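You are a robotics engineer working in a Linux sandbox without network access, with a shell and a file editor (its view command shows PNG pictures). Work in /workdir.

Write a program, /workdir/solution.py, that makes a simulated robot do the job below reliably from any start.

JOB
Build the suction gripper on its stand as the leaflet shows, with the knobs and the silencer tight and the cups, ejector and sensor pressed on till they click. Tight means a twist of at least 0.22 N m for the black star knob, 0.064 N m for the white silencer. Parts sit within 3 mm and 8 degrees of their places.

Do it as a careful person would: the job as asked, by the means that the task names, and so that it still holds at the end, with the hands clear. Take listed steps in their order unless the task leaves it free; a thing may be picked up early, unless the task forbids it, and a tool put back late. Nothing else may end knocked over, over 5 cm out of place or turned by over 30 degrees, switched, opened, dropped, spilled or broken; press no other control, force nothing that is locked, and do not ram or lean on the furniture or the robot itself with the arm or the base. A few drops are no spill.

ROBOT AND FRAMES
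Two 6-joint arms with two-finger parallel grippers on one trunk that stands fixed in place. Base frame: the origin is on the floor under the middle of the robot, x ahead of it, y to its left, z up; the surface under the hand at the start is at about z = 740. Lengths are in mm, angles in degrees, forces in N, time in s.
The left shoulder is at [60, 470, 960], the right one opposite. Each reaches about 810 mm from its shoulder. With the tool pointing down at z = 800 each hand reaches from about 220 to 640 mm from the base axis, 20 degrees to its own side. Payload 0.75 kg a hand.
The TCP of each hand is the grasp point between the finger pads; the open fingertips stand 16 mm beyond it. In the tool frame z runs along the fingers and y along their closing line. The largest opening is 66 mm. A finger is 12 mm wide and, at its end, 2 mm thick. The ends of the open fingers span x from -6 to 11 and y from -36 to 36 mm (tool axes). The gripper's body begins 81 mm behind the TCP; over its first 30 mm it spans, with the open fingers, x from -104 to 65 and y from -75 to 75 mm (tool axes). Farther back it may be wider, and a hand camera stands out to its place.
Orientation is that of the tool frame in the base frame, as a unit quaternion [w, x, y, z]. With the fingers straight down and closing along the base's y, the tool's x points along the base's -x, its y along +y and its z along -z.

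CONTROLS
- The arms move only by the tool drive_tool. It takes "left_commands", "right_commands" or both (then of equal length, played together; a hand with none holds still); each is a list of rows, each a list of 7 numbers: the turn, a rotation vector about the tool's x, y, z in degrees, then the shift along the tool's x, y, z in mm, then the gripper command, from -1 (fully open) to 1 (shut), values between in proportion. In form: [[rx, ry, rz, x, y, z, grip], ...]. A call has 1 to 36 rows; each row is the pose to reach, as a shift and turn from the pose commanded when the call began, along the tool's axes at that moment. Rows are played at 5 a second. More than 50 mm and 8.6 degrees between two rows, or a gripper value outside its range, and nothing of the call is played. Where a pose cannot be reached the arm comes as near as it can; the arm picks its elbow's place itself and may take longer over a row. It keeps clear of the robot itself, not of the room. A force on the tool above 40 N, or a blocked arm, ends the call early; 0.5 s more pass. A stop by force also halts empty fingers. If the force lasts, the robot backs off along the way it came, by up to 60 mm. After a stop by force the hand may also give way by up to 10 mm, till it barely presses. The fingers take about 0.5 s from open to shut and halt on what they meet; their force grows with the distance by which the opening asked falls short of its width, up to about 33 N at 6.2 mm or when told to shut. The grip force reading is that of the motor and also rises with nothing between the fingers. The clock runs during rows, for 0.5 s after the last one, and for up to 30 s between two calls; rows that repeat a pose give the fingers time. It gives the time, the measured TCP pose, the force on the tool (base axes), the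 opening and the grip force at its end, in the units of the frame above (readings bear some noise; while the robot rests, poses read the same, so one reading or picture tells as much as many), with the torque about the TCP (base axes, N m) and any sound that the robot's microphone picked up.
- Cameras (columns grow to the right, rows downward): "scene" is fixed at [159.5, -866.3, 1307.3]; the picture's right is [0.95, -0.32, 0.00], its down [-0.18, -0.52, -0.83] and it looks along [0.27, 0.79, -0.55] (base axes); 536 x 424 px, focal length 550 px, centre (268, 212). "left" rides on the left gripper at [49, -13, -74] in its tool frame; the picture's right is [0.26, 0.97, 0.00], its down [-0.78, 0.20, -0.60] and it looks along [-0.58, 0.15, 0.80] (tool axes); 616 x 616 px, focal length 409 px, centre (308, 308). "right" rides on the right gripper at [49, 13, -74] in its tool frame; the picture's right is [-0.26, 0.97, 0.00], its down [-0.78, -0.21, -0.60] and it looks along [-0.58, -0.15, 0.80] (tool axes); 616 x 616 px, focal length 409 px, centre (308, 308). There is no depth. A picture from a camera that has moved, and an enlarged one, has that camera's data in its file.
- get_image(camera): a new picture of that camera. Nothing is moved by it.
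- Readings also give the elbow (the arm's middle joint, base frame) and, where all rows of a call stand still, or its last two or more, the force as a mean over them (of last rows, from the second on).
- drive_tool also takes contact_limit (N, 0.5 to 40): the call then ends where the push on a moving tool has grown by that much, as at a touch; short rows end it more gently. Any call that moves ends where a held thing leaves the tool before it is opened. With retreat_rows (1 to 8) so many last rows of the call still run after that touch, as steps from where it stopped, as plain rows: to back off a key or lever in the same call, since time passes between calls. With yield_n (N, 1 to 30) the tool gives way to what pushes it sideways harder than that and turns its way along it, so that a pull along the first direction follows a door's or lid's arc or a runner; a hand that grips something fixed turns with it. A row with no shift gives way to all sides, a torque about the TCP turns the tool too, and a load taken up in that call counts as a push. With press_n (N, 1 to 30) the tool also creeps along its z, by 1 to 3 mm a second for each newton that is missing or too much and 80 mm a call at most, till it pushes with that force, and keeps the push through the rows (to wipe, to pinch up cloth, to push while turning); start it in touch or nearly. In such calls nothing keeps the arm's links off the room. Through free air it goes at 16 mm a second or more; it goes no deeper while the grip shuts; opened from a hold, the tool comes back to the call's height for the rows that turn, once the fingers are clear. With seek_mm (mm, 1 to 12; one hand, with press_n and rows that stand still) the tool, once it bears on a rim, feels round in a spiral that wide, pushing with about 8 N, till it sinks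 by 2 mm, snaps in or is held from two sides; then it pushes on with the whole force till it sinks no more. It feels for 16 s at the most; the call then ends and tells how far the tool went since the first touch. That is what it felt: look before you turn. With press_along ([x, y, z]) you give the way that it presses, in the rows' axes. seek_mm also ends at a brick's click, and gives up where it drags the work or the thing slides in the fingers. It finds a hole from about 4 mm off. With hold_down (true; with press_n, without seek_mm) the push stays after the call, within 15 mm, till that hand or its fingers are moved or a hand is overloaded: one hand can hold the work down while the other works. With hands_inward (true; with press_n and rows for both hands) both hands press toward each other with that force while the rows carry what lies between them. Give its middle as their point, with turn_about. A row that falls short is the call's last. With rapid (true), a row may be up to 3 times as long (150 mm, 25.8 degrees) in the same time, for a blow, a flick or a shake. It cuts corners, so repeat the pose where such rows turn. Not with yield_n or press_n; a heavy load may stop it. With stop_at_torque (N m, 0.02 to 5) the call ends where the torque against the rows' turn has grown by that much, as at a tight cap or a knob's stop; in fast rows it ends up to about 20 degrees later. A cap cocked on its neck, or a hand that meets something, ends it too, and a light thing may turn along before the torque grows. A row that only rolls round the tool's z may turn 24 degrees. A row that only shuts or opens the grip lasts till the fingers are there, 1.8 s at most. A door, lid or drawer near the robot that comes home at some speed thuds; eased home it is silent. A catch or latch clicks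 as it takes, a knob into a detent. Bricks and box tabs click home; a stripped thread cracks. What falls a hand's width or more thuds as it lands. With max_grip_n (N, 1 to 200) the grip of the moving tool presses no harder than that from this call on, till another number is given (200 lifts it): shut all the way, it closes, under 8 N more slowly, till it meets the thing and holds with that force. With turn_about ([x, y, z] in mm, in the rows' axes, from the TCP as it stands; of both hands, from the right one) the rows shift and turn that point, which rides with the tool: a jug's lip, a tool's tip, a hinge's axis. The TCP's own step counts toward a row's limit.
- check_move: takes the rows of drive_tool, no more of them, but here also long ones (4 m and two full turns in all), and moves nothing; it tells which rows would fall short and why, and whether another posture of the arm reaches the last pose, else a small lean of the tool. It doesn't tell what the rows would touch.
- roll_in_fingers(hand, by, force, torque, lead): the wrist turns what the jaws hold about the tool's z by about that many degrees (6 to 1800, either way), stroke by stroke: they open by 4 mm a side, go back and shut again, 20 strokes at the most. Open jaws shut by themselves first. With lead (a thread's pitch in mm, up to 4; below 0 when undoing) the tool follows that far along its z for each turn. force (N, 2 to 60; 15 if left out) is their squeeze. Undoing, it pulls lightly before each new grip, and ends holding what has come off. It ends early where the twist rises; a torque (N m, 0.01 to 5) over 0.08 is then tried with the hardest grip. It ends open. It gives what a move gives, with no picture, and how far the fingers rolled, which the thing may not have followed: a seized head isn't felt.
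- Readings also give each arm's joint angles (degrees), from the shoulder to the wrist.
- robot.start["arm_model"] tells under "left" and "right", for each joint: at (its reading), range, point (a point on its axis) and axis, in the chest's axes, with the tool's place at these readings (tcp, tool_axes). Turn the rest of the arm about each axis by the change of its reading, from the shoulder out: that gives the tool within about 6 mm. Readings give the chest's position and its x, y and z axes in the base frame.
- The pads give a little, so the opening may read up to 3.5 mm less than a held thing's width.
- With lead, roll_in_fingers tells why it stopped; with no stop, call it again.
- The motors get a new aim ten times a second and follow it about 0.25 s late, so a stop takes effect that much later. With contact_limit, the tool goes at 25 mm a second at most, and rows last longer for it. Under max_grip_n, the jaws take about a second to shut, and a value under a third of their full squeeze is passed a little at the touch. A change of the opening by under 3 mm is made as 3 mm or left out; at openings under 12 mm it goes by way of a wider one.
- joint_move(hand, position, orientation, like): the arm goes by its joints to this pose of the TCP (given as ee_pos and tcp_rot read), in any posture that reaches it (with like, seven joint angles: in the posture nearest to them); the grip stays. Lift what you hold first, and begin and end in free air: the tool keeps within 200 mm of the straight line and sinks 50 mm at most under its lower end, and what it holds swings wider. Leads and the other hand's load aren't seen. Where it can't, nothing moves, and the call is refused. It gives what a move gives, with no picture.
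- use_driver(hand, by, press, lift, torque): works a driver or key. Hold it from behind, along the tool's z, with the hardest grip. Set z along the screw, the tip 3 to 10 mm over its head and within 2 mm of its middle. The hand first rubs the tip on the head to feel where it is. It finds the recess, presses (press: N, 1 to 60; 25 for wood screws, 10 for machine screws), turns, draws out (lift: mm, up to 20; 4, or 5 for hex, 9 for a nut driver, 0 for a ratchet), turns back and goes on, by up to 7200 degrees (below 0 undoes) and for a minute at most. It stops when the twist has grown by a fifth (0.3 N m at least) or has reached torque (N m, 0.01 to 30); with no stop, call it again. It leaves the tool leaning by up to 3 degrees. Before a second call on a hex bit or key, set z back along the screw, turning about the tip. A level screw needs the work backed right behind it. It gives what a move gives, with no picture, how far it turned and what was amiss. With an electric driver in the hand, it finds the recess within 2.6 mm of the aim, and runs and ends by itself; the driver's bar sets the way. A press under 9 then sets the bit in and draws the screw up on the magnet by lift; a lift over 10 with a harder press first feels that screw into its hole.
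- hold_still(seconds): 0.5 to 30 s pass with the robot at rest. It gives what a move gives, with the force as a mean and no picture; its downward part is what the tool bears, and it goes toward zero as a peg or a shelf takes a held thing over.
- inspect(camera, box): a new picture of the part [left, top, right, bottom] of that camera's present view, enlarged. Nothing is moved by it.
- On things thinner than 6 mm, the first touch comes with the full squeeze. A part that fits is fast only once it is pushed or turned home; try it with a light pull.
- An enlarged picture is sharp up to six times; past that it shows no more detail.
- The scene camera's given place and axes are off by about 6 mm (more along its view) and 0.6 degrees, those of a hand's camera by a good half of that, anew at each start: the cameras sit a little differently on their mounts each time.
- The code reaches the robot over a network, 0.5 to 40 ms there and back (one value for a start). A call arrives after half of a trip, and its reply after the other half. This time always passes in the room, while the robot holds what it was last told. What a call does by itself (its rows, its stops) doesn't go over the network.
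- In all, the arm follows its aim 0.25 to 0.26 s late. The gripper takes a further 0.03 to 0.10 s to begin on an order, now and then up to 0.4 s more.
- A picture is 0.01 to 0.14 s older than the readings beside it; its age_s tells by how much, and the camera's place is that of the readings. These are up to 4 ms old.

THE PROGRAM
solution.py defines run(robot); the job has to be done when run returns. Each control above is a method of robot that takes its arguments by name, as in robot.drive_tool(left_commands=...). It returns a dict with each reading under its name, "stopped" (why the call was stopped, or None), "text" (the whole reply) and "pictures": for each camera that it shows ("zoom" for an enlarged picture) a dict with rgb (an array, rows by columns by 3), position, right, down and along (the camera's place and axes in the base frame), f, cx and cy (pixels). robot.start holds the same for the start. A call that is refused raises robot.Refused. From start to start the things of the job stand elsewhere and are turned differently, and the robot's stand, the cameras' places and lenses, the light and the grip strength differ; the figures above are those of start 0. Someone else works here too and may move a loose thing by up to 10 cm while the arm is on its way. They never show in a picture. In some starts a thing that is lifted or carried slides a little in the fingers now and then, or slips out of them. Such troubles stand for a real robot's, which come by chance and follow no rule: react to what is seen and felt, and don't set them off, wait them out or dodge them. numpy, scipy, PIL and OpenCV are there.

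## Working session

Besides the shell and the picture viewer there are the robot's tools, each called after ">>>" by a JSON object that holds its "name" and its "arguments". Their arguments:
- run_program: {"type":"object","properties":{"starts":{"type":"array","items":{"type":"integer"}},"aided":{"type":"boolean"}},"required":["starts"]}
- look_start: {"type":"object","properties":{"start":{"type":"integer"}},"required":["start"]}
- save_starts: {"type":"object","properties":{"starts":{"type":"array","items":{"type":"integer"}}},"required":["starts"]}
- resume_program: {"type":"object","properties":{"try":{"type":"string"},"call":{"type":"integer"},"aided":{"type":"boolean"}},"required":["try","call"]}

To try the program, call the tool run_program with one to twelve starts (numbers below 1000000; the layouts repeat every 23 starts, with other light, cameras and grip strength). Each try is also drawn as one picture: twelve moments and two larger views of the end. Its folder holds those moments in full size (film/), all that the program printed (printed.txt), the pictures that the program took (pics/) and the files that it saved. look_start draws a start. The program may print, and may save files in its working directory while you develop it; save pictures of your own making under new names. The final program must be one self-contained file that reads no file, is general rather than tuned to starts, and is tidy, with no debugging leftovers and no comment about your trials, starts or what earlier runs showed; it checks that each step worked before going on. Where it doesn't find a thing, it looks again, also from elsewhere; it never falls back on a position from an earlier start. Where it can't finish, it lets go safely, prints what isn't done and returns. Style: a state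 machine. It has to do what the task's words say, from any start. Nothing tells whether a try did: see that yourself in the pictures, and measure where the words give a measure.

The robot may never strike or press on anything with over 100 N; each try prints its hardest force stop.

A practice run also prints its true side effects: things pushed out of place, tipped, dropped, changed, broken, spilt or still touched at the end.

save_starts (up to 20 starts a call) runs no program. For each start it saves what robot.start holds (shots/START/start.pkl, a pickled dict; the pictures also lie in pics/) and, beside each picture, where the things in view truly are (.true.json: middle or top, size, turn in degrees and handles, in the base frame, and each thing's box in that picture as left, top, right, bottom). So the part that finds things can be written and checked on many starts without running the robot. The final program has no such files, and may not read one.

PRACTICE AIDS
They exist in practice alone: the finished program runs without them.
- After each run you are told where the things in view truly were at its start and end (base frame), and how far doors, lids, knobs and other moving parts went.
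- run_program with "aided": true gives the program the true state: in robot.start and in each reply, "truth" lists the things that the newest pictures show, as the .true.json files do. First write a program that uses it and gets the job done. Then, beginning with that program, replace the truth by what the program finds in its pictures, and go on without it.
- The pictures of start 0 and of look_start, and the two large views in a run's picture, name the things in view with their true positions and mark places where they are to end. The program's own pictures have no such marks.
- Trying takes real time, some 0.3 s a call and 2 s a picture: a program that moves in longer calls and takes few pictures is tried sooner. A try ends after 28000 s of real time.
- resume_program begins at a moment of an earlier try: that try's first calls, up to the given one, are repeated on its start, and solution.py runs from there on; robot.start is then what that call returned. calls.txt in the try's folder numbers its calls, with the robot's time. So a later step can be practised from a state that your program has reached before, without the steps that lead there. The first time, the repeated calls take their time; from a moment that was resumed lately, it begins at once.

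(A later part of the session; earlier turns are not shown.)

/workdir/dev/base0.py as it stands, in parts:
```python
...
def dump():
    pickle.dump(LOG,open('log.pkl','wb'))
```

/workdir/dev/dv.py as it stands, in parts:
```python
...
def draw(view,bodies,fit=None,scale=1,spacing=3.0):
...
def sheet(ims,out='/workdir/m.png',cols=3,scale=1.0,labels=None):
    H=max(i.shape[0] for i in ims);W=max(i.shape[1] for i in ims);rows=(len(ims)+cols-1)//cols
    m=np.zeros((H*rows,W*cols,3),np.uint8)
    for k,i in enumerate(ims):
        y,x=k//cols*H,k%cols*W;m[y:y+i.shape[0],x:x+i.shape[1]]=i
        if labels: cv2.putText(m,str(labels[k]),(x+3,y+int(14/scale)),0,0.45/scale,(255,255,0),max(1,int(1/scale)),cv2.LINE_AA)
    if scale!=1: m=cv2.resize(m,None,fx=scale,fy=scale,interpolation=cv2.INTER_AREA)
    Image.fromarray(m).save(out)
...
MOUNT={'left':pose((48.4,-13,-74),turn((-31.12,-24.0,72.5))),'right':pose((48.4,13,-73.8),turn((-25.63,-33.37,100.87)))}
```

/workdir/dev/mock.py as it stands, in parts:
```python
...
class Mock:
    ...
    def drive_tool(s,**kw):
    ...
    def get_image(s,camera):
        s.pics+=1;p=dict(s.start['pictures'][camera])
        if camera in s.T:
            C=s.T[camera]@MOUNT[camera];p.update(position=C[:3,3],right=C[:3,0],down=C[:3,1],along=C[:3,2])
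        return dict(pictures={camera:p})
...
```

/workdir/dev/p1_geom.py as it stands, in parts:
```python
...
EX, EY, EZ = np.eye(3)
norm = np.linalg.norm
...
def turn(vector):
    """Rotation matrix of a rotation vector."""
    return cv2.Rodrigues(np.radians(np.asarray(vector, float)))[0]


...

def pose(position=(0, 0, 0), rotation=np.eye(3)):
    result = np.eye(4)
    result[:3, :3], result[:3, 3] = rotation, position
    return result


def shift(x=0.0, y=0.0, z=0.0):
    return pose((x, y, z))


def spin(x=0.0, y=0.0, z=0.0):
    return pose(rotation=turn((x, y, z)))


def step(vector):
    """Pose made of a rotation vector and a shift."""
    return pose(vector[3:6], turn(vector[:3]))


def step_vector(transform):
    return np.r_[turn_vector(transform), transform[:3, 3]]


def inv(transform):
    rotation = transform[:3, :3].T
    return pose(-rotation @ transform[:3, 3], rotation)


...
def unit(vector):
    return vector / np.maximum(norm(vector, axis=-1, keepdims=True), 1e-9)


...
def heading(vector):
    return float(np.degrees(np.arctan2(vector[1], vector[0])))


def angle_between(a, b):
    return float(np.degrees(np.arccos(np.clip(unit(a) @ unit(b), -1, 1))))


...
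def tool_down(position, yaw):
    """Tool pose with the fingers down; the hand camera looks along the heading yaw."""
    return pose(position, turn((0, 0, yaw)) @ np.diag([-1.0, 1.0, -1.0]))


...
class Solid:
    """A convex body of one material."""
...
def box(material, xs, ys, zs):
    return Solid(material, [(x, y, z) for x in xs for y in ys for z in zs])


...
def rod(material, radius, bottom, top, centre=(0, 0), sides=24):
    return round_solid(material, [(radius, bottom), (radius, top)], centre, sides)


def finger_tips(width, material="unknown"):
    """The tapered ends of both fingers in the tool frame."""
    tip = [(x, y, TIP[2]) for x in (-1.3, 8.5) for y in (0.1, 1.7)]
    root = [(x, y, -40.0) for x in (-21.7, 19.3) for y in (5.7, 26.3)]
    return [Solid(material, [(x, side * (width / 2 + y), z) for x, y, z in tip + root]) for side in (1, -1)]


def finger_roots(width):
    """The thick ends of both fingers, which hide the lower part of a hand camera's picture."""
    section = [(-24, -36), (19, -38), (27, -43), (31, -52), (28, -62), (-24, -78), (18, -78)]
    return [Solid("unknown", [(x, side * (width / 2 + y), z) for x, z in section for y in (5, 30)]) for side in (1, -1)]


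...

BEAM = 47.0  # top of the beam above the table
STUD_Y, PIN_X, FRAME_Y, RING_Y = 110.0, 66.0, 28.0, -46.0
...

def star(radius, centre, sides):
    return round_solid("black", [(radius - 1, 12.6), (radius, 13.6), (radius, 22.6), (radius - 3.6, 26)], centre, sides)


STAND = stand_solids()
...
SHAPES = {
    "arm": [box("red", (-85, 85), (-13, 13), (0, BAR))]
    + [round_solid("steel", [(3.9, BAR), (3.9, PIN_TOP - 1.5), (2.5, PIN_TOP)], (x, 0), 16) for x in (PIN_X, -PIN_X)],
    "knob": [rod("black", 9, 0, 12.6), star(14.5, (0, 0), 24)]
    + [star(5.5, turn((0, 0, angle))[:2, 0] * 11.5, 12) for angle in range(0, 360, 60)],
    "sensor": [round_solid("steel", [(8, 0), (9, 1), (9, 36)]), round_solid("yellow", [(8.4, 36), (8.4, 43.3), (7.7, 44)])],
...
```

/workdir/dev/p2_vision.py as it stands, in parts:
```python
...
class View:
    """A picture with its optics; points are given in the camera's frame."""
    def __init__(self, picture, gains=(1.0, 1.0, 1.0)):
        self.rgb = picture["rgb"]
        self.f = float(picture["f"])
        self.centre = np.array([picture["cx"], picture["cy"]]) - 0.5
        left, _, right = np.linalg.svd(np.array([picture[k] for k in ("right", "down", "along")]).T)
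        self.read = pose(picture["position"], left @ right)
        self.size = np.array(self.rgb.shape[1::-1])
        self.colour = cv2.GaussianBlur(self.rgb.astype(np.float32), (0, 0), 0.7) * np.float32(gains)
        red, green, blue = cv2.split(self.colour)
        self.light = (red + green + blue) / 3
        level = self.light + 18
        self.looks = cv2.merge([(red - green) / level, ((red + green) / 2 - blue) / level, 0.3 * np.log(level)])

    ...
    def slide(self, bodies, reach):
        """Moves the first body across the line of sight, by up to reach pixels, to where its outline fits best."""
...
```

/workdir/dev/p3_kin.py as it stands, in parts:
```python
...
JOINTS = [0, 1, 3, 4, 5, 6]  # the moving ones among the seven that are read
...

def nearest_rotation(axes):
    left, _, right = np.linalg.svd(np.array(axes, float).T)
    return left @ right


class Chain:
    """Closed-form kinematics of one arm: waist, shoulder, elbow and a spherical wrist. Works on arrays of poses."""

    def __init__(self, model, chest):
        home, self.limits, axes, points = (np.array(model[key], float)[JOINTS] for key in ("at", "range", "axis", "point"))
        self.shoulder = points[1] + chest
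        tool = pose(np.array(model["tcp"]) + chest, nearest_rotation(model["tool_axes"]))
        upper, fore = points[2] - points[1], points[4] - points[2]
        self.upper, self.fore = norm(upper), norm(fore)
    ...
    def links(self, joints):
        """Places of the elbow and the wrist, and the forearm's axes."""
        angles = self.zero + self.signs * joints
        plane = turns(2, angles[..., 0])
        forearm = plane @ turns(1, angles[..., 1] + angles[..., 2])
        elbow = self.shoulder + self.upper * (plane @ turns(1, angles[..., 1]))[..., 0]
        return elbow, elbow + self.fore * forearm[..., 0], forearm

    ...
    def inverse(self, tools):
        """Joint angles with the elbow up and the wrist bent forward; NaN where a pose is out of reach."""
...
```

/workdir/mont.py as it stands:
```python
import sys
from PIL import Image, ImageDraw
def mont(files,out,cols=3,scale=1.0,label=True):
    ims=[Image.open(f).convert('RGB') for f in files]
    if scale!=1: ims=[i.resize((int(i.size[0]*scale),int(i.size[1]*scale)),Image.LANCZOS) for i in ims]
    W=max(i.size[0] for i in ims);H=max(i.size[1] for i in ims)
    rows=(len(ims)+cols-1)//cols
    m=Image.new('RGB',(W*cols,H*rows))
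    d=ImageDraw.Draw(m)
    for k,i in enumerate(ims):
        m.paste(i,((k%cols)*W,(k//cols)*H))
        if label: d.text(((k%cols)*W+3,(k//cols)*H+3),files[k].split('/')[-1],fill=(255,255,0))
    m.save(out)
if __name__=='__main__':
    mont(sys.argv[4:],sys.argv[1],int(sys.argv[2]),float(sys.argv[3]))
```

```bash
cd /workdir/dev; cat > t5.py <<'E'
from dv import *
np.set_printoptions(precision=1)
for P,s,E,lag in pickle.load(open(sys.argv[1]+'/log.pkl','rb')):
    print(P,s.ljust(6),' '.join('%.1f/%+.1f'%(np.hypot(*e[:2]),e[2]) for e in E[:-2]),' || ',' '.join('%.1f/%+.1f'%(np.hypot(*e[:2]),e[2]) for e in E[-2:]),'tilt',E[-1,3].round(1),lag)
E
python3 t5.py runs/011_start0
```

```text
(420, 30, 870) plain  3.1/+7.4 0.3/-2.3 2.9/-3.9 0.5/-3.1 1.5/-3.8  ||  1.8/-0.5 4.0/+8.4 tilt 1.3 [ 0.2 -0.6  0.8 -0.1 -0.8  0.3]
(420, 30, 870) wind   4.2/+6.9 0.8/+0.2 0.1/+0.1 0.4/+0.2  ||  0.4/-0.3 0.2/-0.5 tilt 0.2 [ 0.4  0.2  1.   0.  -0.3  0.5]
(420, 30, 870) dither 1.4/-6.3 2.0/-3.6 2.0/+2.4 1.1/+3.1  ||  3.5/+7.8 5.4/+13.8 tilt 1.8 [-0.1 -1.1  0.7  0.1 -0.7 -0.1]
(420, 30, 870) jm     2.7/-5.6  ||  3.4/-7.9 3.2/-8.0 tilt 0.9 [0. 0. 0. 0. 0. 0.]
(470, 130, 870) plain  0.8/-4.6 0.8/-5.8 2.5/-9.7 4.2/-5.0 2.2/+3.5  ||  4.1/+9.8 7.3/+19.9 tilt 2.9 [-0.1 -2.3 -0.8 -0.1 -0.2  0.2]
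(470, 130, 870) wind   4.4/-5.4 1.0/-0.1 0.9/+0.5 0.4/-0.2  ||  0.1/-0.8 0.4/-1.0 tilt 0.1 [ 0.3 -0.4 -0.2  0.2 -0.1  0.1]
(470, 130, 870) dither 6.0/-16.6 2.1/-0.7 0.4/+1.1 0.5/+0.5  ||  3.1/+8.4 3.5/+11.3 tilt 1.2 [-0.  -1.4 -0.6 -0.1  0.1  0.2]
(470, 130, 870) jm     2.4/-6.5  ||  2.7/-5.2 2.8/-5.2 tilt 0.4 [0. 0. 0. 0. 0. 0.]
(330, 120, 870) plain  1.2/-2.8 1.5/-4.4 2.1/-4.4 2.8/-4.5 1.8/-1.7  ||  3.0/+6.6 6.1/+13.2 tilt 1.7 [ 0.2 -1.6 -0.8  0.1  0.   0.2]
(330, 120, 870) wind   2.5/-3.3 0.8/-0.6 0.9/+1.4 1.0/-1.2  ||  0.9/-0.5 0.7/-1.2 tilt 0.3 [ 0.2 -0.4  0.1  0.4 -0.3  0.2]
(330, 120, 870) dither 4.3/-11.8 1.3/+0.7 1.6/+0.6 1.6/-0.2  ||  2.1/+7.2 3.1/+7.6 tilt 1.0 [-0.1 -1.2 -0.4 -0.   0.1  0.1]
(330, 120, 870) jm     1.1/-2.8  ||  1.4/-3.5 1.4/-3.5 tilt 0.4 [0. 0. 0. 0. 0. 0.]
(560, 30, 840) plain  3.6/-8.3 2.7/-6.9 0.9/-8.4 1.1/-6.0 1.0/-1.0  ||  0.6/+2.7 2.8/+17.2 tilt 1.3 [ 0.2 -2.4 -0.2  0.1 -0.  -0.6]
(560, 30, 840) wind   4.9/-9.5 0.2/+0.1 1.9/-4.4 2.0/+4.6  ||  2.1/+5.5 2.9/+6.4 tilt 1.0 [ 0.3 -0.8 -0.7 -0.1 -0.2  0.4]
(560, 30, 840) dither 7.5/-24.4 1.6/+2.7 1.2/-3.2 1.9/-1.5  ||  1.2/+5.8 2.4/+14.6 tilt 1.1 [-0.1 -1.8 -0.6  0.1  0.1 -0.1]
(560, 30, 840) jm     4.6/-8.9  ||  4.8/-8.7 4.7/-7.9 tilt 1.2 [0. 0. 0. 0. 0. 0.]
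(400, 400, 830) plain  1.3/-1.7 1.3/-2.8 1.8/-2.8 2.8/-2.6 1.8/-1.1  ||  4.4/+7.1 6.1/+8.5 tilt 1.5 [-0.2 -1.3 -0.5 -0.1  0.1  0.1]
(400, 400, 830) wind   2.8/-1.6 0.4/-0.5 0.3/+0.5 0.7/-0.6  ||  0.6/-0.9 0.9/-0.5 tilt 0.3 [ 0.2 -0.1 -0.3  0.5  0.2  0.2]
(400, 400, 830) dither 5.0/-5.9 0.7/-1.2 1.2/+0.1 0.9/-0.5  ||  4.3/+4.9 5.2/+4.7 tilt 1.1 [-0.1 -0.9 -0.5  0.1 -0.2  0. ]
(400, 400, 830) jm     1.2/-0.8  ||  1.1/-2.1 1.4/-1.4 tilt 0.4 [0. 0. 0. 0. 0. 0.]
(250, 560, 830) plain  1.9/+0.6 0.6/-1.5 2.6/-2.1 2.3/-1.9 2.5/-0.7  ||  3.9/+4.2 6.3/+4.4 tilt 1.2 [-0.1 -1.  -0.4 -0.2 -0.1  0.4]
(250, 560, 830) wind   1.5/-0.4 0.4/+0.5 1.2/-1.1 0.8/+0.7  ||  0.3/+0.2 0.9/+0.4 tilt 0.0 [ 0.2 -0.1 -0.2  0.   0.3  0.3]
(250, 560, 830) dither 4.7/-2.8 0.6/-0.5 1.1/+0.5 1.1/-0.4  ||  4.3/+2.8 3.9/+2.5 tilt 0.9 [-0.1 -0.5 -0.4 -0.  -0.1  0.1]
(250, 560, 830) jm     1.5/+0.0  ||  1.3/+0.1 0.8/-0.4 tilt 0.1 [0. 0. 0. 0. 0. 0.]
```

```bash
cd /workdir/dev
cat > t6.py <<'E'
from dv import *
L=pickle.load(open('runs/004_start0/log.pkl','rb'))
ims=[]
for k,e in enumerate(L):
    if k%3: continue
    sd=e['side'];v=View(e['pic'])
    f=Fit(v,finger_tips(66,'black'),inv(MOUNT[sd]),[.4,.4,.4,3,3,3],[(finger_roots(66),inv(MOUNT[sd]))],reaches=(14,8,4,2,2))
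    print(k,sd,f.count,round(f.support,2),round(f.error,2),step_vector(MOUNT[sd]@f.place),f.spread)
    if k in(0,15): ims.append(draw(v,[(None,f.place)],f))
sheet(ims,cols=2)
E
python3 t6.py; ls ../pics | head -30
```

```text
0 left 272 0.98 0.17 [-0.02 -0.13  0.38 -0.16  0.   -1.26] [0.13 0.12 0.09 0.05 0.04 0.14]
3 left 267 0.96 0.22 [ 0.01 -0.04  0.39 -0.13  0.01 -1.26] [0.13 0.13 0.09 0.05 0.05 0.14]
6 left 278 1.0 0.16 [-0.02 -0.09  0.37 -0.15 -0.   -1.28] [0.13 0.12 0.09 0.05 0.04 0.13]
9 left 265 0.95 0.23 [ 0.01 -0.1   0.39 -0.14  0.01 -1.31] [0.13 0.12 0.09 0.05 0.05 0.14]
12 left 275 0.99 0.2 [-0.02 -0.11  0.37 -0.16 -0.   -1.24] [0.13 0.12 0.09 0.05 0.04 0.14]
15 right 277 1.0 0.19 [-0.25  0.26  0.01  1.27  1.38  1.77] [0.12 0.12 0.08 0.05 0.04 0.14]
18 right 276 0.99 0.2 [-0.24  0.27  0.02  1.27  1.39  1.79] [0.12 0.12 0.08 0.05 0.04 0.14]
21 right 271 0.97 0.23 [-0.24  0.28  0.02  1.29  1.39  1.81] [0.12 0.13 0.09 0.05 0.05 0.14]
24 right 275 0.99 0.23 [-0.24  0.25 -0.01  1.28  1.37  1.82] [0.12 0.12 0.08 0.05 0.04 0.14]
27 right 269 0.97 0.26 [-0.21  0.25  0.06  1.25  1.42  1.77] [0.13 0.13 0.08 0.05 0.05 0.14]
```

View /workdir/m.png

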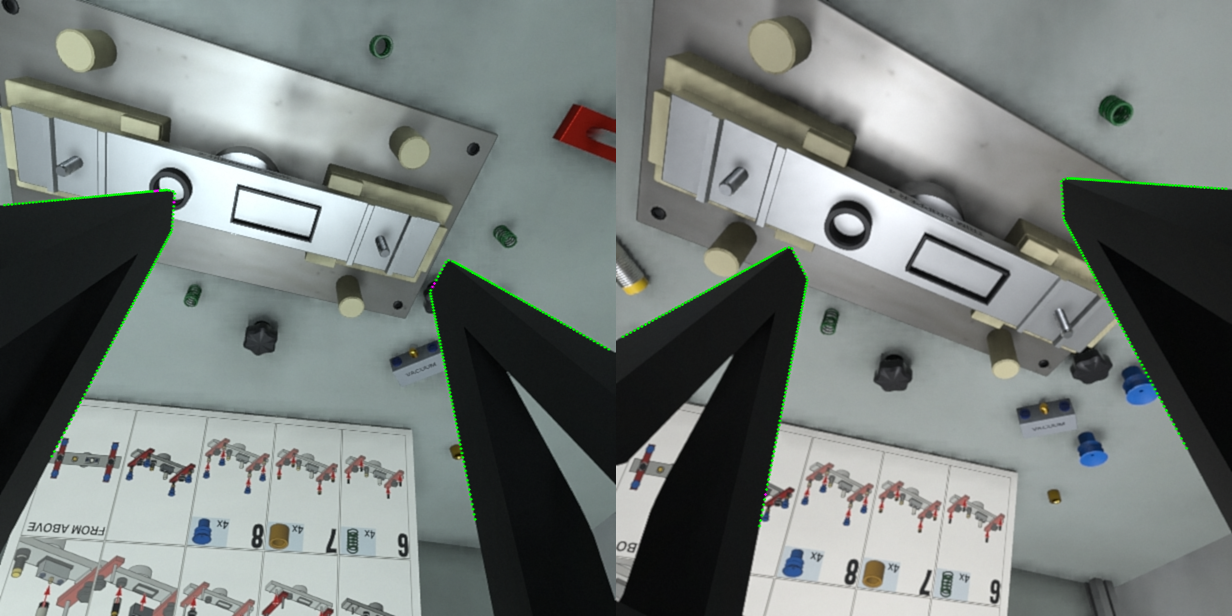

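```bash
cd /workdir/dev; cat > t7.py <<'E'
from dv import *
L=pickle.load(open('runs/004_start0/log.pkl','rb'));P=pickle.load(open('P6.pkl','rb'))
ST=pose((399.3,-20.7,740),turn((0,0,-0.3)));FING=finger_tips(68)+finger_roots(66)
V=[]
for k,e in enumerate(L):
    sd=e['side'];v=View(e['pic']);cam=v.read@inv(MOUNT[sd])@step(P[f'c#{k}'])@MOUNT[sd];g=inv(cam)@ST
    f=Fit(v,STAND,g,[3,3,3,8,8,8],[(FING,inv(MOUNT[sd]))],axes=inv(g)@inv(MOUNT[sd]))
    if f.count>340: V.append((v,f.place@inv(ST),sd))
T={'spring':[(282,51),(383,207),(515,-47)],'collar':[(672,312),(618,-192),(404,397)],'cup':[(454,236),(556,267),(280,-285)],'knob':[(454,178)],'arm':[(293,291,88),(439,-327,-2)]}
A=[];B=[]
for kind,ps in T.items():
  for p in ps:
    G=pose((p[0],p[1],740),turn((0,0,p[2] if len(p)>2 else 0)));H=np.zeros((6,6));b=np.zeros(6);n=0
    if kind=='knob': G=G@spin(z=115)
    for v,C,sd in V:
        oth=[(FING,inv(MOUNT[sd])),(STAND,C@ST)]
        st,m=v.slide([(SHAPES[kind],C@G)]+oth,12)
        if m<.4: continue
        sp=np.array([.1,.1,20 if kind in('knob','arm') else .1,20,20,20])
        f=Fit(v,SHAPES[kind],C@G,sp,oth,start=st,spacing=2.5)
        if f.support<.7 or f.count<15: continue
        H+=f.information;b+=f.information@step_vector(inv(C@G)@f.place);n+=1
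    if n<3: continue
    x=np.linalg.solve(H,b);Q=G@step(x);print(kind,p,n,Q[:3,3]-G[:3,3],np.sqrt(np.diag(np.linalg.inv(H)))[3:]);A.append(Q[:2,3]);B.append(p[:2])
A=np.array(A);B=np.array(B,float);a=(A-A.mean(0))@[1,1j];b=(B-B.mean(0))@[1,1j];s=(a.conj()@b)/(a.conj()@a);print('scale',abs(s),'rot',np.degrees(np.angle(s)),'res',abs(a*s-b))
E
python3 t7.py; ls runs/00[1-3]*/pics | head -40
```

```text
spring (282, 51) 7 [-0.41  0.41 -3.15] [0.08 0.11 0.19]
spring (383, 207) 9 [ 0.91  0.05 -3.27] [0.07 0.09 0.21]
spring (515, -47) 16 [-0.53 -1.27 -3.34] [0.11 0.07 0.16]
collar (672, 312) 7 [ 2.31 -1.27 -3.34] [0.96 0.86 0.63]
collar (618, -192) 8 [-1.43 -2.35 -3.18] [0.59 0.44 0.44]
cup (454, 236) 7 [ 0.56 -0.31 -3.09] [0.1  0.09 0.19]
cup (556, 267) 7 [ 1.7  -0.2  -3.92] [0.4  0.43 0.34]
arm (293, 291, 88) 5 [-0.09  0.84 -3.03] [0.19 0.12 0.22]
arm (439, -327, -2) 5 [-1.93 -1.58 -2.32] [0.19 0.34 0.24]
scale 0.9970063611521788 rot 0.3115796005152233 res [0.27 0.42 0.05 0.41 0.47 0.38 0.51 0.79 0.33]
runs/002_start0/pics:
000_left.json
000_left.png
000_right.json
000_right.png
000_scene.json
000_scene.png
001_zoom.json
001_zoom.png
002_zoom.json
002_zoom.png
003_zoom.json
003_zoom.png
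004_zoom.json
004_zoom.png
005_zoom.json
005_zoom.png
006_zoom.json
006_zoom.png
007_zoom.json
007_zoom.png
008_zoom.json
008_zoom.png
009_zoom.json
009_zoom.png
010_zoom.json
010_zoom.png
011_zoom.json
011_zoom.png
012_zoom.json
012_zoom.png

runs/003_start0/pics:
000_left.json
000_left.png
000_right.json
000_right.png
000_scene.json
000_scene.png
059_left.json
```

```bash
cd /workdir; python3 - <<'E'
from PIL import Image
import glob
fs=sorted(glob.glob('runs/002_start0/pics/*zoom.png'));print(len(fs))
E
python3 mont.py m.png 6 0.4 runs/002_start0/pics/*zoom.png
```

```text
12
```

View /workdir/m.png

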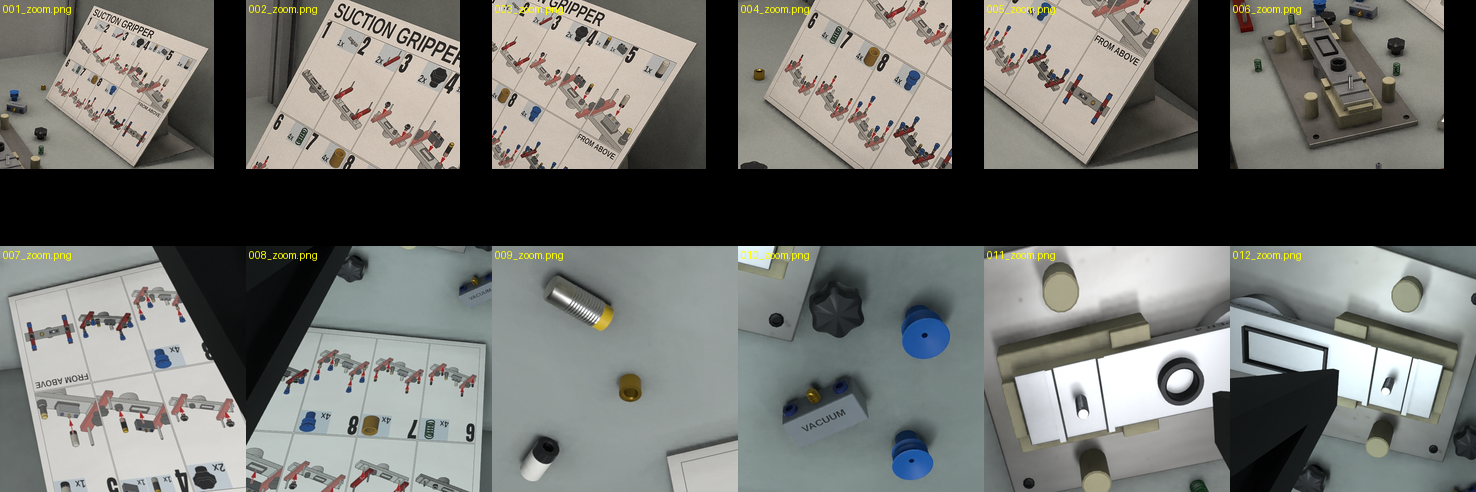

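```bash
cd /workdir; python3 - <<'E'
from PIL import Image
import glob
print([f for f in sorted(glob.glob('runs/003_start0/pics/*.png'))])
a=Image.open('runs/002_start0/pics/007_zoom.png').rotate(180);b=Image.open('runs/002_start0/pics/003_zoom.png')
m=Image.new('RGB',(1400,760));m.paste(a.crop((130,0,616,420)).resize((880,760),Image.LANCZOS),(0,0));m.paste(b.crop((130,60,440,400)).resize((520,570),Image.LANCZOS),(880,0));m.save('m.png')
E
```

```text
['runs/003_start0/pics/000_left.png', 'runs/003_start0/pics/000_right.png', 'runs/003_start0/pics/000_scene.png', 'runs/003_start0/pics/059_left.png', 'runs/003_start0/pics/062_left.png', 'runs/003_start0/pics/064_left.png', 'runs/003_start0/pics/066_left.png', 'runs/003_start0/pics/067_scene.png']
```

View /workdir/m.png

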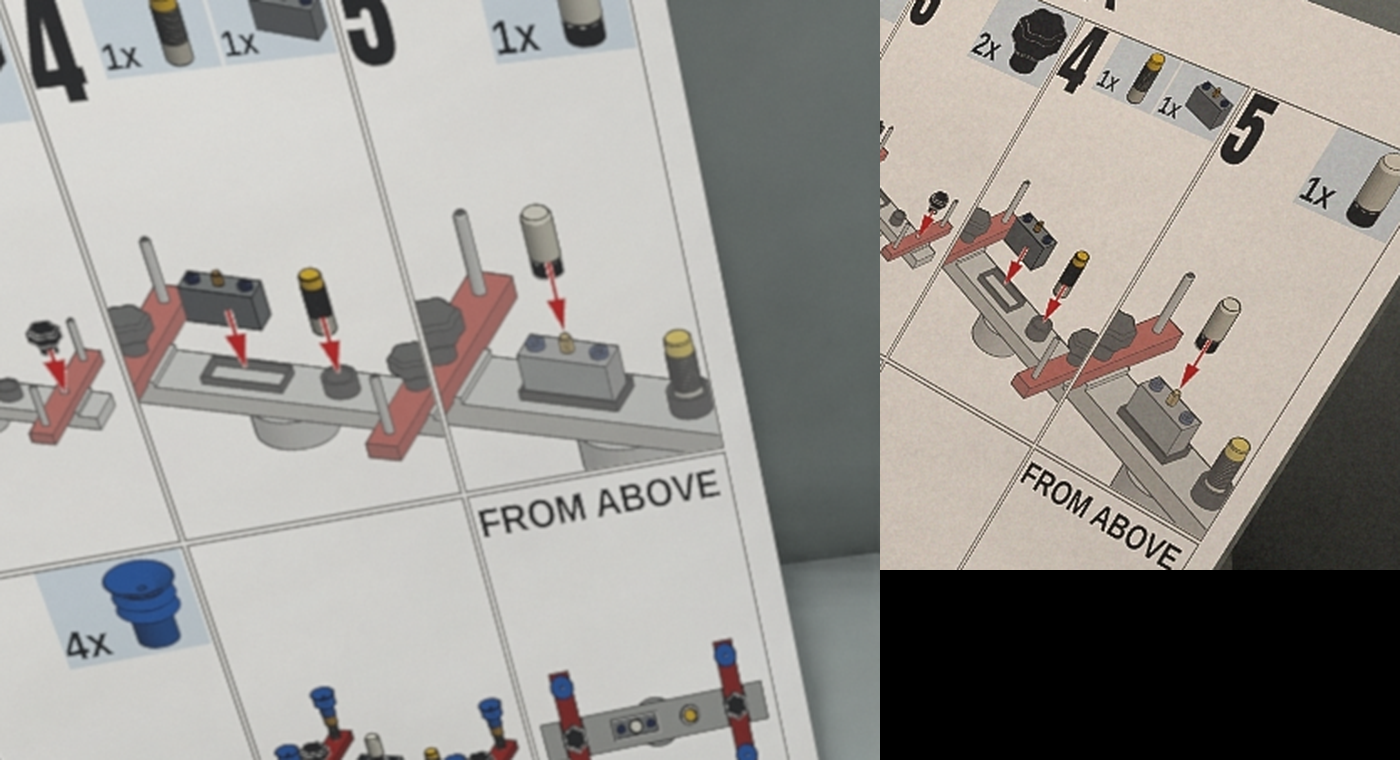

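```bash
cd /workdir/dev; python3 - <<'E'
s=open('p1_geom.py').read()
a=s.index("BEAM = 47.0");b=s.index("def star(")
s=s[:a]+'''PLATE, BEAM = 11.0, 50.0  # tops of the stand's plate and of the beam, above the table
STUD_Y, PIN_X, FRAME_Y, RING_Y = 110.0, 66.0, 28.0, -46.0
BAR, PIN_TOP = 10.0, 58.0  # heights on a cross arm


def stand_solids():
    solids = [box("metal", (-90, 90), (-180, 180), (3, PLATE)),
              box("metal", (-24, 24), (-149, 149), (BEAM - 1.5, BEAM)),
              box("unknown", (-24, 24), (-149, 149), (35, BEAM - 1.5)),
              rod("unknown", 32, PLATE, 35, sides=12)]
    for end in (1, -1):
        solids += [box("cream", (-35.8, 35.8), (end * 60.3, end * 159.7), (PLATE, 35)),
                   box("cream", (-20, 20), (end * 150.5, end * 159.7), (35, 44)),
                   rod("unknown", 4.2, BEAM, BEAM + 25, (0, end * STUD_Y), 8),
                   box("black", (end * 11.8, end * 13.9), (FRAME_Y - 30.9, FRAME_Y + 30.9), (BEAM, BEAM + 5.5)),
                   box("black", (-13.9, 13.9), (FRAME_Y + end * 28.8, FRAME_Y + end * 30.9), (BEAM, BEAM + 5.5))]
        for side in (1, -1):
            solids += [rod("cream", 10.8, PLATE, BEAM - 1, (side * PIN_X, end * STUD_Y), 16),
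                       rod("black", 4.8, PLATE, PLATE + 0.4, (side * 75, end * 165), 12),
                       box("cream", (side * 25.5, side * 35.8), (end * 60.3, end * 84.7), (35, 44)),
                       box("unknown", (-24, 24), end * STUD_Y + side * np.array([13.6, 17.5]), (BEAM, BEAM + 3))]
    for start in range(0, 360, 30):
        angles = np.radians([start, start + 15, start + 30])
        wall = [(13.4, a) for a in angles] + [(10.1, a) for a in angles[::2]]
        solids.append(Solid("black", [(r * np.cos(a), RING_Y + r * np.sin(a), z)
                                      for r, a in wall for z in (BEAM, BEAM + 12)]))
    return solids


'''+s[b:]
open('p1_geom.py','w').write(s)
s=open('p3_kin.py').read()
a=s.index("def nearest_rotation");b=s.index("class Chain")
open('p3_kin.py','w').write(s[:a]+s[b:])
s=open('p1_geom.py').read()
s=s.replace('''def pose(position''','''def nearest_rotation(axes):
    left, _, right = np.linalg.svd(np.array(axes, float).T)
    return left @ right


def pose(position''')
open('p1_geom.py','w').write(s)
s=open('p2_vision.py').read()
s=s.replace('''        left, _, right = np.linalg.svd(np.array([picture[k] for k in ("right", "down", "along")]).T)
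        self.read = pose(picture["position"], left @ right)
''','''        self.read = pose(picture["position"], nearest_rotation([picture[k] for k in ("right", "down", "along")]))
''')
open('p2_vision.py','w').write(s)
E
cat > p4_arm.py <<'E'


# ---------------------------------------------------------------- moving an arm

OPEN = 66.0  # widest opening of the fingers
REACH = 596.0  # farthest that the wrist is sent from the shoulder
SLACK = np.array([0.3, 0.5, 0.55, 0.2, 0.25, 0.25])  # how far friction lets each joint trail its command


class Arm:
    """One arm with its fingers and its camera. Poses are true ones; joint angles are those that the motors read."""

    def __init__(self, robot, side):
        self.robot, self.side = robot, side
        self.chain = Chain(robot.start["arm_model"][side], np.round(robot.start["chest position"]))
        self.offsets = np.zeros(6)  # true joint angles minus read ones
        self.take(robot.start)
        self.given_mount = inv(self.chain.forward(self.joints)) @ View(robot.start["pictures"][side]).read
        self.mount = self.given_mount  # the camera in the tool frame
        self.gains = np.ones(3)
        self.command = self.joints
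        self.sense = np.zeros(6)  # the way that each joint moved last
        self.opening = OPEN

    def take(self, reply):
        self.reply = reply
        w, x, y, z = reply[self.side + "_tcp_rot"]
        self.joints = self.chain.inverse(pose(reply[self.side + "_ee_pos"], Rotation.from_quat([x, y, z, w]).as_matrix()))
        read = np.array(reply[self.side + "_joint angles"])[JOINTS]
        if not abs(self.joints - read).max() < 1:
            self.joints = read
        self.width = reply[self.side + "_grip_width"]
        return reply

    def forward(self, joints):
        return self.chain.forward(joints + self.offsets)

    @property
    def tool(self):
        return self.forward(self.joints)

    def stretch(self, tools):
        """Distance from the shoulder to the wrist."""
        return norm(tools[..., :3, 3] + tools[..., :3, :3] @ self.chain.wrist - self.chain.shoulder, axis=-1)

    def solve(self, tools):
        """Joint angles for tool poses; NaN where the arm would come too near to one of its limits."""
        joints = self.chain.inverse(tools) - self.offsets
        free = np.all((joints > self.chain.limits[:, 0] + 3) & (joints < self.chain.limits[:, 1] - 3), axis=-1)
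        free &= (joints[..., 4] > 8) & (joints[..., 2] < 165) & (abs(joints[..., 3]) < 110)
        free &= (abs(joints[..., 5]) < 100) | (joints[..., 4] < 100)
        return np.where((free & (self.stretch(tools) < REACH))[..., None], joints, np.nan)

    def lag(self, joints):
        """How far the command has to lead each joint, against friction and the arm's weight."""
        leverage = max(0.0, norm((self.chain.links(joints)[1] - self.chain.shoulder)[:2]) - 300) / 275
        return self.sense * SLACK + leverage * np.array([0, 0.35 * self.sense[1] - 0.75, 0, 0, 0, 0])

    def recover_command(self, share=1.0):
        """Infers the command that the robot holds from where its joints have come to rest."""
        self.command = self.command + share * (self.joints + self.lag(self.joints) - self.command)

    def play(self, commands, **options):
        """Sends joint commands, one for each row, in as few calls as the rows allow."""
        commands = list(commands)
        while commands:
            origin, rows = inv(self.chain.forward(self.command)), []
            while commands and len(rows) < 36 and (not rows or norm(rows[-1][:3]) < 100):
                self.command = commands.pop(0)
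                row = step_vector(origin @ self.chain.forward(self.command))
                rows.append([*map(float, row), 1 - 2 * self.opening / OPEN])
            self.take(self.robot.drive_tool(**{self.side + "_commands": rows}, **options))
            if self.reply["stopped"]:
                self.recover_command()
                return False
        return True

    def between(self, start, end, speed):
        """Joint commands from start to end that begin and finish gently; speed is in mm a row."""
        tools = self.chain.forward(np.linspace(start, end, 9))
        steps = np.array([step_vector(inv(a) @ b) for a, b in zip(tools, tools[1:])])
        length = 8 * max(norm(steps[:, 3:], axis=1).max() / speed, norm(steps[:, :3], axis=1).max() / 6.5)
        shares = np.linspace(0, 1, int(1.5 * length) + 2)[1:, None]
        return list(start + (end - start) * shares ** 2 * (3 - 2 * shares))

    def follow(self, waypoints, speed=45.0, rest=0, trust=1.0, **options):
        """Moves through joint waypoints. trust is how much of the remaining error is put down to the command."""
        commands, last, command = [], self.joints, self.command
        for joints in waypoints:
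            moving = abs(joints - last) > 0.3
            self.sense = np.where(moving, np.sign(joints - last), self.sense)
            commands += self.between(command, joints + self.lag(joints), speed)
            last, command = joints, commands[-1]
        arrived = self.play(commands + [command] * rest, **options)
        if arrived:
            self.recover_command(trust * moving)
        return arrived

    def settle(self, target, direction, tolerance=0.8):
        """Comes to rest on the target, with every joint arriving the way it will go on along the direction."""
        goal, before = self.solve(target), self.chain.inverse(shift(*-3 * direction) @ target) - self.offsets
        motion = 6 * (goal - before)
        wind = np.where(motion < -0.1, -1, 1) * np.maximum(abs(motion), 0.7)
        for attempt in range(6):
            self.follow([goal - wind, goal], speed=9.0, rest=1, trust=0.7 if attempt > 1 else 1.0)
            miss = self.tool[:3, 3] - target[:3, 3]
            if norm(np.cross(miss, direction)) < tolerance * (1 + 0.1 * attempt) and abs(miss @ direction) < 3:
                return True
        return False

    def advance(self, target, speed=6.0, **options):
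        """Goes on in a straight line after settling, with the joints' friction loaded as it is."""
        start, end = self.tool, self.chain.inverse(target) - self.offsets
        count = int(norm(target[:3, 3] - start[:3, 3]) / speed) + 2
        change = step_vector(inv(start) @ target)
        path = [self.chain.inverse(start @ step(change * share)) - self.offsets for share in np.linspace(0, 1, count)[1:-1]]
        commands = [joints + self.lag(joints) for joints in path + [end]]
        return self.play(commands + commands[-1:], **options)

    def set_opening(self, opening, **options):
        self.opening = float(np.clip(opening, 0, OPEN))
        self.play([self.command] * 2, **options)

    def hand(self):
        """The fingers as bodies in the camera's frame."""
        return finger_tips(self.width + 2) + finger_roots(self.width), inv(self.mount)

    def picture(self, picture=None):
        view = View(picture or self.robot.get_image(camera=self.side)["pictures"][self.side], self.gains)
        view.arm, view.width = self, self.width
        view.joints = self.chain.inverse(view.read @ inv(self.given_mount))
        if not abs(view.joints - self.joints).max() < 3:
            view.joints = self.joints
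        return view
E
cat > e7.py <<'E'
import pickle
def run(robot):
    LOG=[]
    for sd,s in (('left',1),('right',-1)):
        arm=Arm(robot,sd);ch=arm.chain
        def err(T): return np.r_[arm.tool[:3,3]-T[:3,3],angle_between(arm.tool[:3,2],T[:3,2])]
        def lean(P,t,r):
            P=np.array(P)*(1,s,1);h=heading(P-ch.shoulder);return tool_down(P,h)@spin(y=-t)@spin(z=r)
        f0=arm.follow;E=[]
        def follow(w,**k):
            r=f0(w,**k);E.append(err(arm.forward(w[-1])));return r
        arm.follow=follow
        for P,t,r in (((420,30,890),0,0),((470,130,890),0,40),((330,120,890),0,-60),((560,30,870),22,0),((400,400,850),0,0),((250,500,850),0,0),((590,20,870),30,0),((450,300,850),45,0),((450,300,850),-30,0),((500,100,890),10,0)):
            T=lean(P,t,r);del E[:]
            up=lambda T,h:arm.solve(shift(*(-T[:3,2]*h))@shift(*-unit((T[:3,3]-ch.shoulder)*(1,1,0))*h*.4)@T)
            arm.follow([up(T,70)]);arm.follow([up(T,30)],speed=15)
            d=-EZ if t<35 else T[:3,2]
            arm.settle(T,d)
            for dz in (8,25):
                arm.advance(shift(*d*dz)@T);E.append(err(shift(*d*dz)@T))
            LOG.append((P,str(t),np.array(E),arm.sense))
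            arm.follow([up(T,60)])
        arm.follow([arm.solve(tool_down((290,s*530,1080),s*15))])
    pickle.dump(LOG,open('log.pkl','wb'))
E
cat p[1-4]_*.py e7.py > ../solution.py; python3 mock.py | tail -1
```

```text
numpy/linalg/_linalg.py:2431: RuntimeWarning: invalid value encountered in det
  r = _umath_linalg.det(a, signature=signature)
Traceback (most recent call last):
  File "/workdir/dev/mock.py", line 39, in <module>
    m=Mock(int(sys.argv[1]) if len(sys.argv)>1 else 0);runpy.run_path('/workdir/solution.py')['run'](m);print('ok calls',m.calls,'rows',m.rows,'pics',m.pics)
                                                       ~~~~~~~~~~~~~~~~~~~~~~~~~~~~~~~~~~~~~~~~~~~~~^^^
  File "/workdir/solution.py", line 595, in run
    arm.settle(T,d)
    ~~~~~~~~~~^^^^^
  File "/workdir/solution.py", line 548, in settle
    self.follow([goal - wind, goal], speed=9.0, rest=1, trust=0.7 if attempt > 1 else 1.0)
    ~~~~~~~~~~~^^^^^^^^^^^^^^^^^^^^^^^^^^^^^^^^^^^^^^^^^^^^^^^^^^^^^^^^^^^^^^^^^^^^^^^^^^^
  File "/workdir/solution.py", line 588, in follow
    r=f0(w,**k);E.append(err(arm.forward(w[-1])));return r
  File "/workdir/solution.py", line 535, in follow
    commands += self.between(command, joints + self.lag(joints), speed)
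                ~~~~~~~~~~~~^^^^^^^^^^^^^^^^^^^^^^^^^^^^^^^^^^^^^^^^^^^
  File "/workdir/solution.py", line 524, in between
    steps = np.array([step_vector(inv(a) @ b) for a, b in zip(tools, tools[1:])])
                      ~~~~~~~~~~~^^^^^^^^^^^^
  File "/workdir/solution.py", line 56, in step_vector
    return np.r_[turn_vector(transform), transform[:3, 3]]
                 ~~~~~~~~~~~^^^^^^^^^^^
  File "/workdir/solution.py", line 28, in turn_vector
    return np.degrees(Rotation.from_matrix(matrix[:3, :3]).as_rotvec())
                      ~~~~~~~~~~~~~~~~~~~~^^^^^^^^^^^^^^^^
  File "scipy/spatial/transform/_rotation.pyx", line 1159, in scipy.spatial.transform._rotation.Rotation.from_matrix
numpy.linalg.LinAlgError: SVD did not converge
```

```bash
cd /workdir/dev; sed -i 's/(420,30,890),0,0/(420,30,880),0,0/; s/(590,20,870),30,0/(570,20,870),30,0/' e7.py; cat p[1-4]_*.py e7.py > ../solution.py; python3 mock.py 2>&1| tail -3
```

```text
    raise LinAlgError("SVD did not converge")
numpy.linalg.LinAlgError: SVD did not converge
```

```bash
cd /workdir/dev; sed -i 's/            T=lean(P,t,r);del E\[:\]/            T=lean(P,t,r);del E[:];print(P,arm.stretch(T),arm.solve(T),arm.chain.inverse(T))/' e7.py; cat p[1-4]_*.py e7.py > ../solution.py; python3 mock.py 2>/dev/null| tail -3
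```

```text
(470, 130, 890) 548.2395399701107 [ 39.66  40.16  61.6   -0.04  78.27 -40.03] [ 39.66  40.16  61.6   -0.04  78.27 -40.03]
(330, 120, 890) 460.6836220034847 [52.34 22.39 92.22  0.05 65.41 59.93] [52.34 22.39 92.22  0.05 65.41 59.93]
(560, 30, 870) 598.9046394378435 [nan nan nan nan nan nan] [41.34 61.03 28.58 -0.01 68.43 -0.04]
```

```bash
cd /workdir/dev; sed -i 's/(560,30,870),22/(550,30,870),22/' e7.py; cat p[1-4]_*.py e7.py > ../solution.py; python3 mock.py 2>/dev/null| tail -3
```

```text
(250, 500, 850) 212.27612022966048 [ -8.98 -14.23 150.21  -0.01  44.07  -0.04] [ -8.98 -14.23 150.21  -0.01  44.07  -0.04]
(570, 20, 870) 586.2710057631614 [41.42 56.18 40.43 -0.01 53.44 -0.04] [41.42 56.18 40.43 -0.01 53.44 -0.04]
(450, 300, 850) 286.01930546752203 [nan nan nan nan nan nan] [  23.54   11.7   134.88 -179.97   11.54  179.92]
```

```bash
cd /workdir/dev; sed -i 's/(450,300,850),45/(560,160,850),45/' e7.py; cat p[1-4]_*.py e7.py > ../solution.py; python3 mock.py 2>/dev/null| tail -3
```

```text
(250, 500, 850) 212.27612022966048 [ -8.98 -14.23 150.21  -0.01  44.07  -0.04] [ -8.98 -14.23 150.21  -0.01  44.07  -0.04]
(570, 20, 870) 586.2710057631614 [41.42 56.18 40.43 -0.01 53.44 -0.04] [41.42 56.18 40.43 -0.01 53.44 -0.04]
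(560, 160, 850) 448.26058878936345 [nan nan nan nan nan nan] [31.79 33.   95.78 -0.07  6.27  0.02]
```

```bash
cd /workdir/dev; sed -i 's/(560,160,850),45/(620,90,850),45/' e7.py; cat p[1-4]_*.py e7.py > ../solution.py; python3 mock.py 2>/dev/null| tail -2
```

```text
(500, 100, 890) 554.8887406058016 [40.06 42.16 58.54  0.   69.35 -0.06] [40.06 42.16 58.54  0.   69.35 -0.06]
ok calls 135 rows 1067 pics 0
```

>>> {"name": "run_program", "arguments": {"starts": [0], "aided": true}}

```text
start 0: the program ran to its end; ended at 375 s after 159 calls; force stops 0; side effects: none; picture: runs/012_start0/film.png
truly, at the start (base frame, mm): green spring middle [282.0, 51.0, 751.0], turned 8.0 degrees; red cross arm middle [293.0, 291.0, 769.0], turned 178.0 degrees; red cross arm middle [439.0, -327.0, 769.0], turned 88.0 degrees; green spring middle [383.0, 207.0, 751.0], turned 109.0 degrees; green spring middle [352.0, -380.0, 751.0], turned -180.0 degrees; brass collar middle [672.0, 312.0, 746.0], turned -124.0 degrees; brass collar middle [404.0, 397.0, 746.0], turned -12.0 degrees; brass collar middle [458.0, -387.0, 746.0], turned -145.0 degrees; green spring middle [515.0, -47.0, 751.0], turned -8.0 degrees; brass collar middle [618.0, -192.0, 746.0], turned 17.0 degrees; blue suction cup middle [454.0, 236.0, 754.0], turned -178.0 degrees; blue suction cup middle [556.0, 267.0, 754.0], turned 123.0 degrees; black star knob middle [454.0, 178.0, 753.0], turned 115.0 degrees; blue suction cup middle [335.0, -439.0, 754.0], turned 33.0 degrees; blue suction cup middle [280.0, -285.0, 754.0], turned 65.0 degrees; grey vacuum ejector middle [536.0, 193.0, 751.0], turned -45.0 degrees
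truly, at the end (base frame, mm): green spring middle [282.0, 51.0, 751.0], turned 8.0 degrees; red cross arm middle [293.0, 291.0, 769.0], turned 178.0 degrees; red cross arm middle [439.0, -327.0, 769.0], turned 88.0 degrees; green spring middle [383.0, 207.0, 751.0], turned 109.0 degrees; green spring middle [352.0, -380.0, 751.0], turned -180.0 degrees; brass collar middle [672.0, 312.0, 746.0], turned -124.0 degrees; brass collar middle [404.0, 397.0, 746.0], turned -12.0 degrees; brass collar middle [458.0, -387.0, 746.0], turned -145.0 degrees; green spring middle [515.0, -47.0, 751.0], turned -8.0 degrees; brass collar middle [618.0, -192.0, 746.0], turned 17.0 degrees; blue suction cup middle [454.0, 236.0, 754.0], turned -178.0 degrees; blue suction cup middle [556.0, 267.0, 754.0], turned 123.0 degrees; black star knob middle [454.0, 178.0, 753.0], turned 115.0 degrees; blue suction cup middle [335.0, -439.0, 754.0], turned 33.0 degrees; blue suction cup middle [280.0, -285.0, 754.0], turned 65.0 degrees; grey vacuum ejector middle [536.0, 193.0, 751.0], turned -45.0 degrees
.00533480e+01  4.21623020e+01  5.85372770e+01 -8.38813563e-03
  6.93418970e+01 -4.41907969e-02] [ 4.00533480e+01  4.21623020e+01  5.85372770e+01 -8.38813563e-03
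  6.93418970e+01 -4.41907969e-02]
(420, 30, 880) 581.0015127820639 [ 5.07076711e+01  5.06009278e+01  4.41152460e+01  3.60907389e-03
  8.53350234e+01 -5.44408470e-02] [ 5.07076711e+01  5.06009278e+01  4.41152460e+01  3.60907389e-03
  8.53350234e+01 -5.44408470e-02]
(470, 130, 890) 548.2042001670884 [3.96640613e+01 4.01587962e+01 6.16037573e+01 2.76711374e-02
 7.82774746e+01 3.99393677e+01] [3.96640613e+01 4.01587962e+01 6.16037573e+01 2.76711374e-02
 7.82774746e+01 3.99393677e+01]
(330, 120, 890) 460.72602892342906 [ 5.23530548e+01  2.23986713e+01  9.22229828e+01 -3.40816854e-02
  6.54137318e+01 -6.00363626e+01] [ 5.23530548e+01  2.23986713e+01  9.22229828e+01 -3.40816854e-02
  6.54137318e+01 -6.00363626e+01]
(550, 30, 870) 591.4664476163016 [ 4.19197107e+01  5.71591156e+01  3.61773101e+01  5.34105776e-03
  6.47147715e+01 -5.61018816e-02] [ 4.19197107e+01  5.71591156e+01  3.61773101e+01  5.34105776e-03
  6.47147715e+01 -5.61018816e-02]
(400, 400, 850) 358.5647883827508 [ 1.16285586e+01  1.13223287e+01  1.18670049e+02  4.68980900e-03
  5.00588197e+01 -5.93115938e-02] [ 1.16285586e+01  1.13223287e+01  1.18670049e+02  4.68980900e-03
  5.00588197e+01 -5.93115938e-02]
(250, 500, 850) 212.27837983272732 [-8.98215147e+00 -1.42400243e+01  1.50238784e+02  5.16707832e-03
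  4.40524383e+01 -6.44637840e-02] [-8.98215147e+00 -1.42400243e+01  1.50238784e+02  5.16707832e-03
  4.40524383e+01 -6.44637840e-02]
(570, 20, 870) 586.198548396591 [ 4.14208121e+01  5.61744559e+01  4.04384776e+01  6.53830385e-03
  5.34382638e+01 -5.75314984e-02] [ 4.14208121e+01  5.61744559e+01  4.04384776e+01  6.53830385e-03
  5.34382638e+01 -5.75314984e-02]
(620, 90, 850) 536.4432931869013 [ 3.41565645e+01  4.80391436e+01  6.66041150e+01  1.75869914e-02
  2.04079395e+01 -6.97901744e-02] [ 3.41565645e+01  4.80391436e+01  6.66041150e+01  1.75869914e-02
  2.04079395e+01 -6.97901744e-02]
(450, 300, 850) 529.0920365779532 [ 2.35490640e+01  4.31004294e+01  6.95278463e+01  1.78493515e-03
  9.74229213e+01 -5.37035723e-02] [ 2.35490640e+01  4.31004294e+01  6.95278463e+01  1.78493515e-03
  9.74229213e+01 -5.37035723e-02]
(500, 100, 890) 554.8887406058016 [ 4.00576856e+01  4.21606039e+01  5.85434127e+01  4.50356951e-03
  6.93471807e+01 -5.58590758e-02] [ 4.00576856e+01  4.21606039e+01  5.85434127e+01  4.50356951e-03
  6.93471807e+01 -5.58590758e-02]
```

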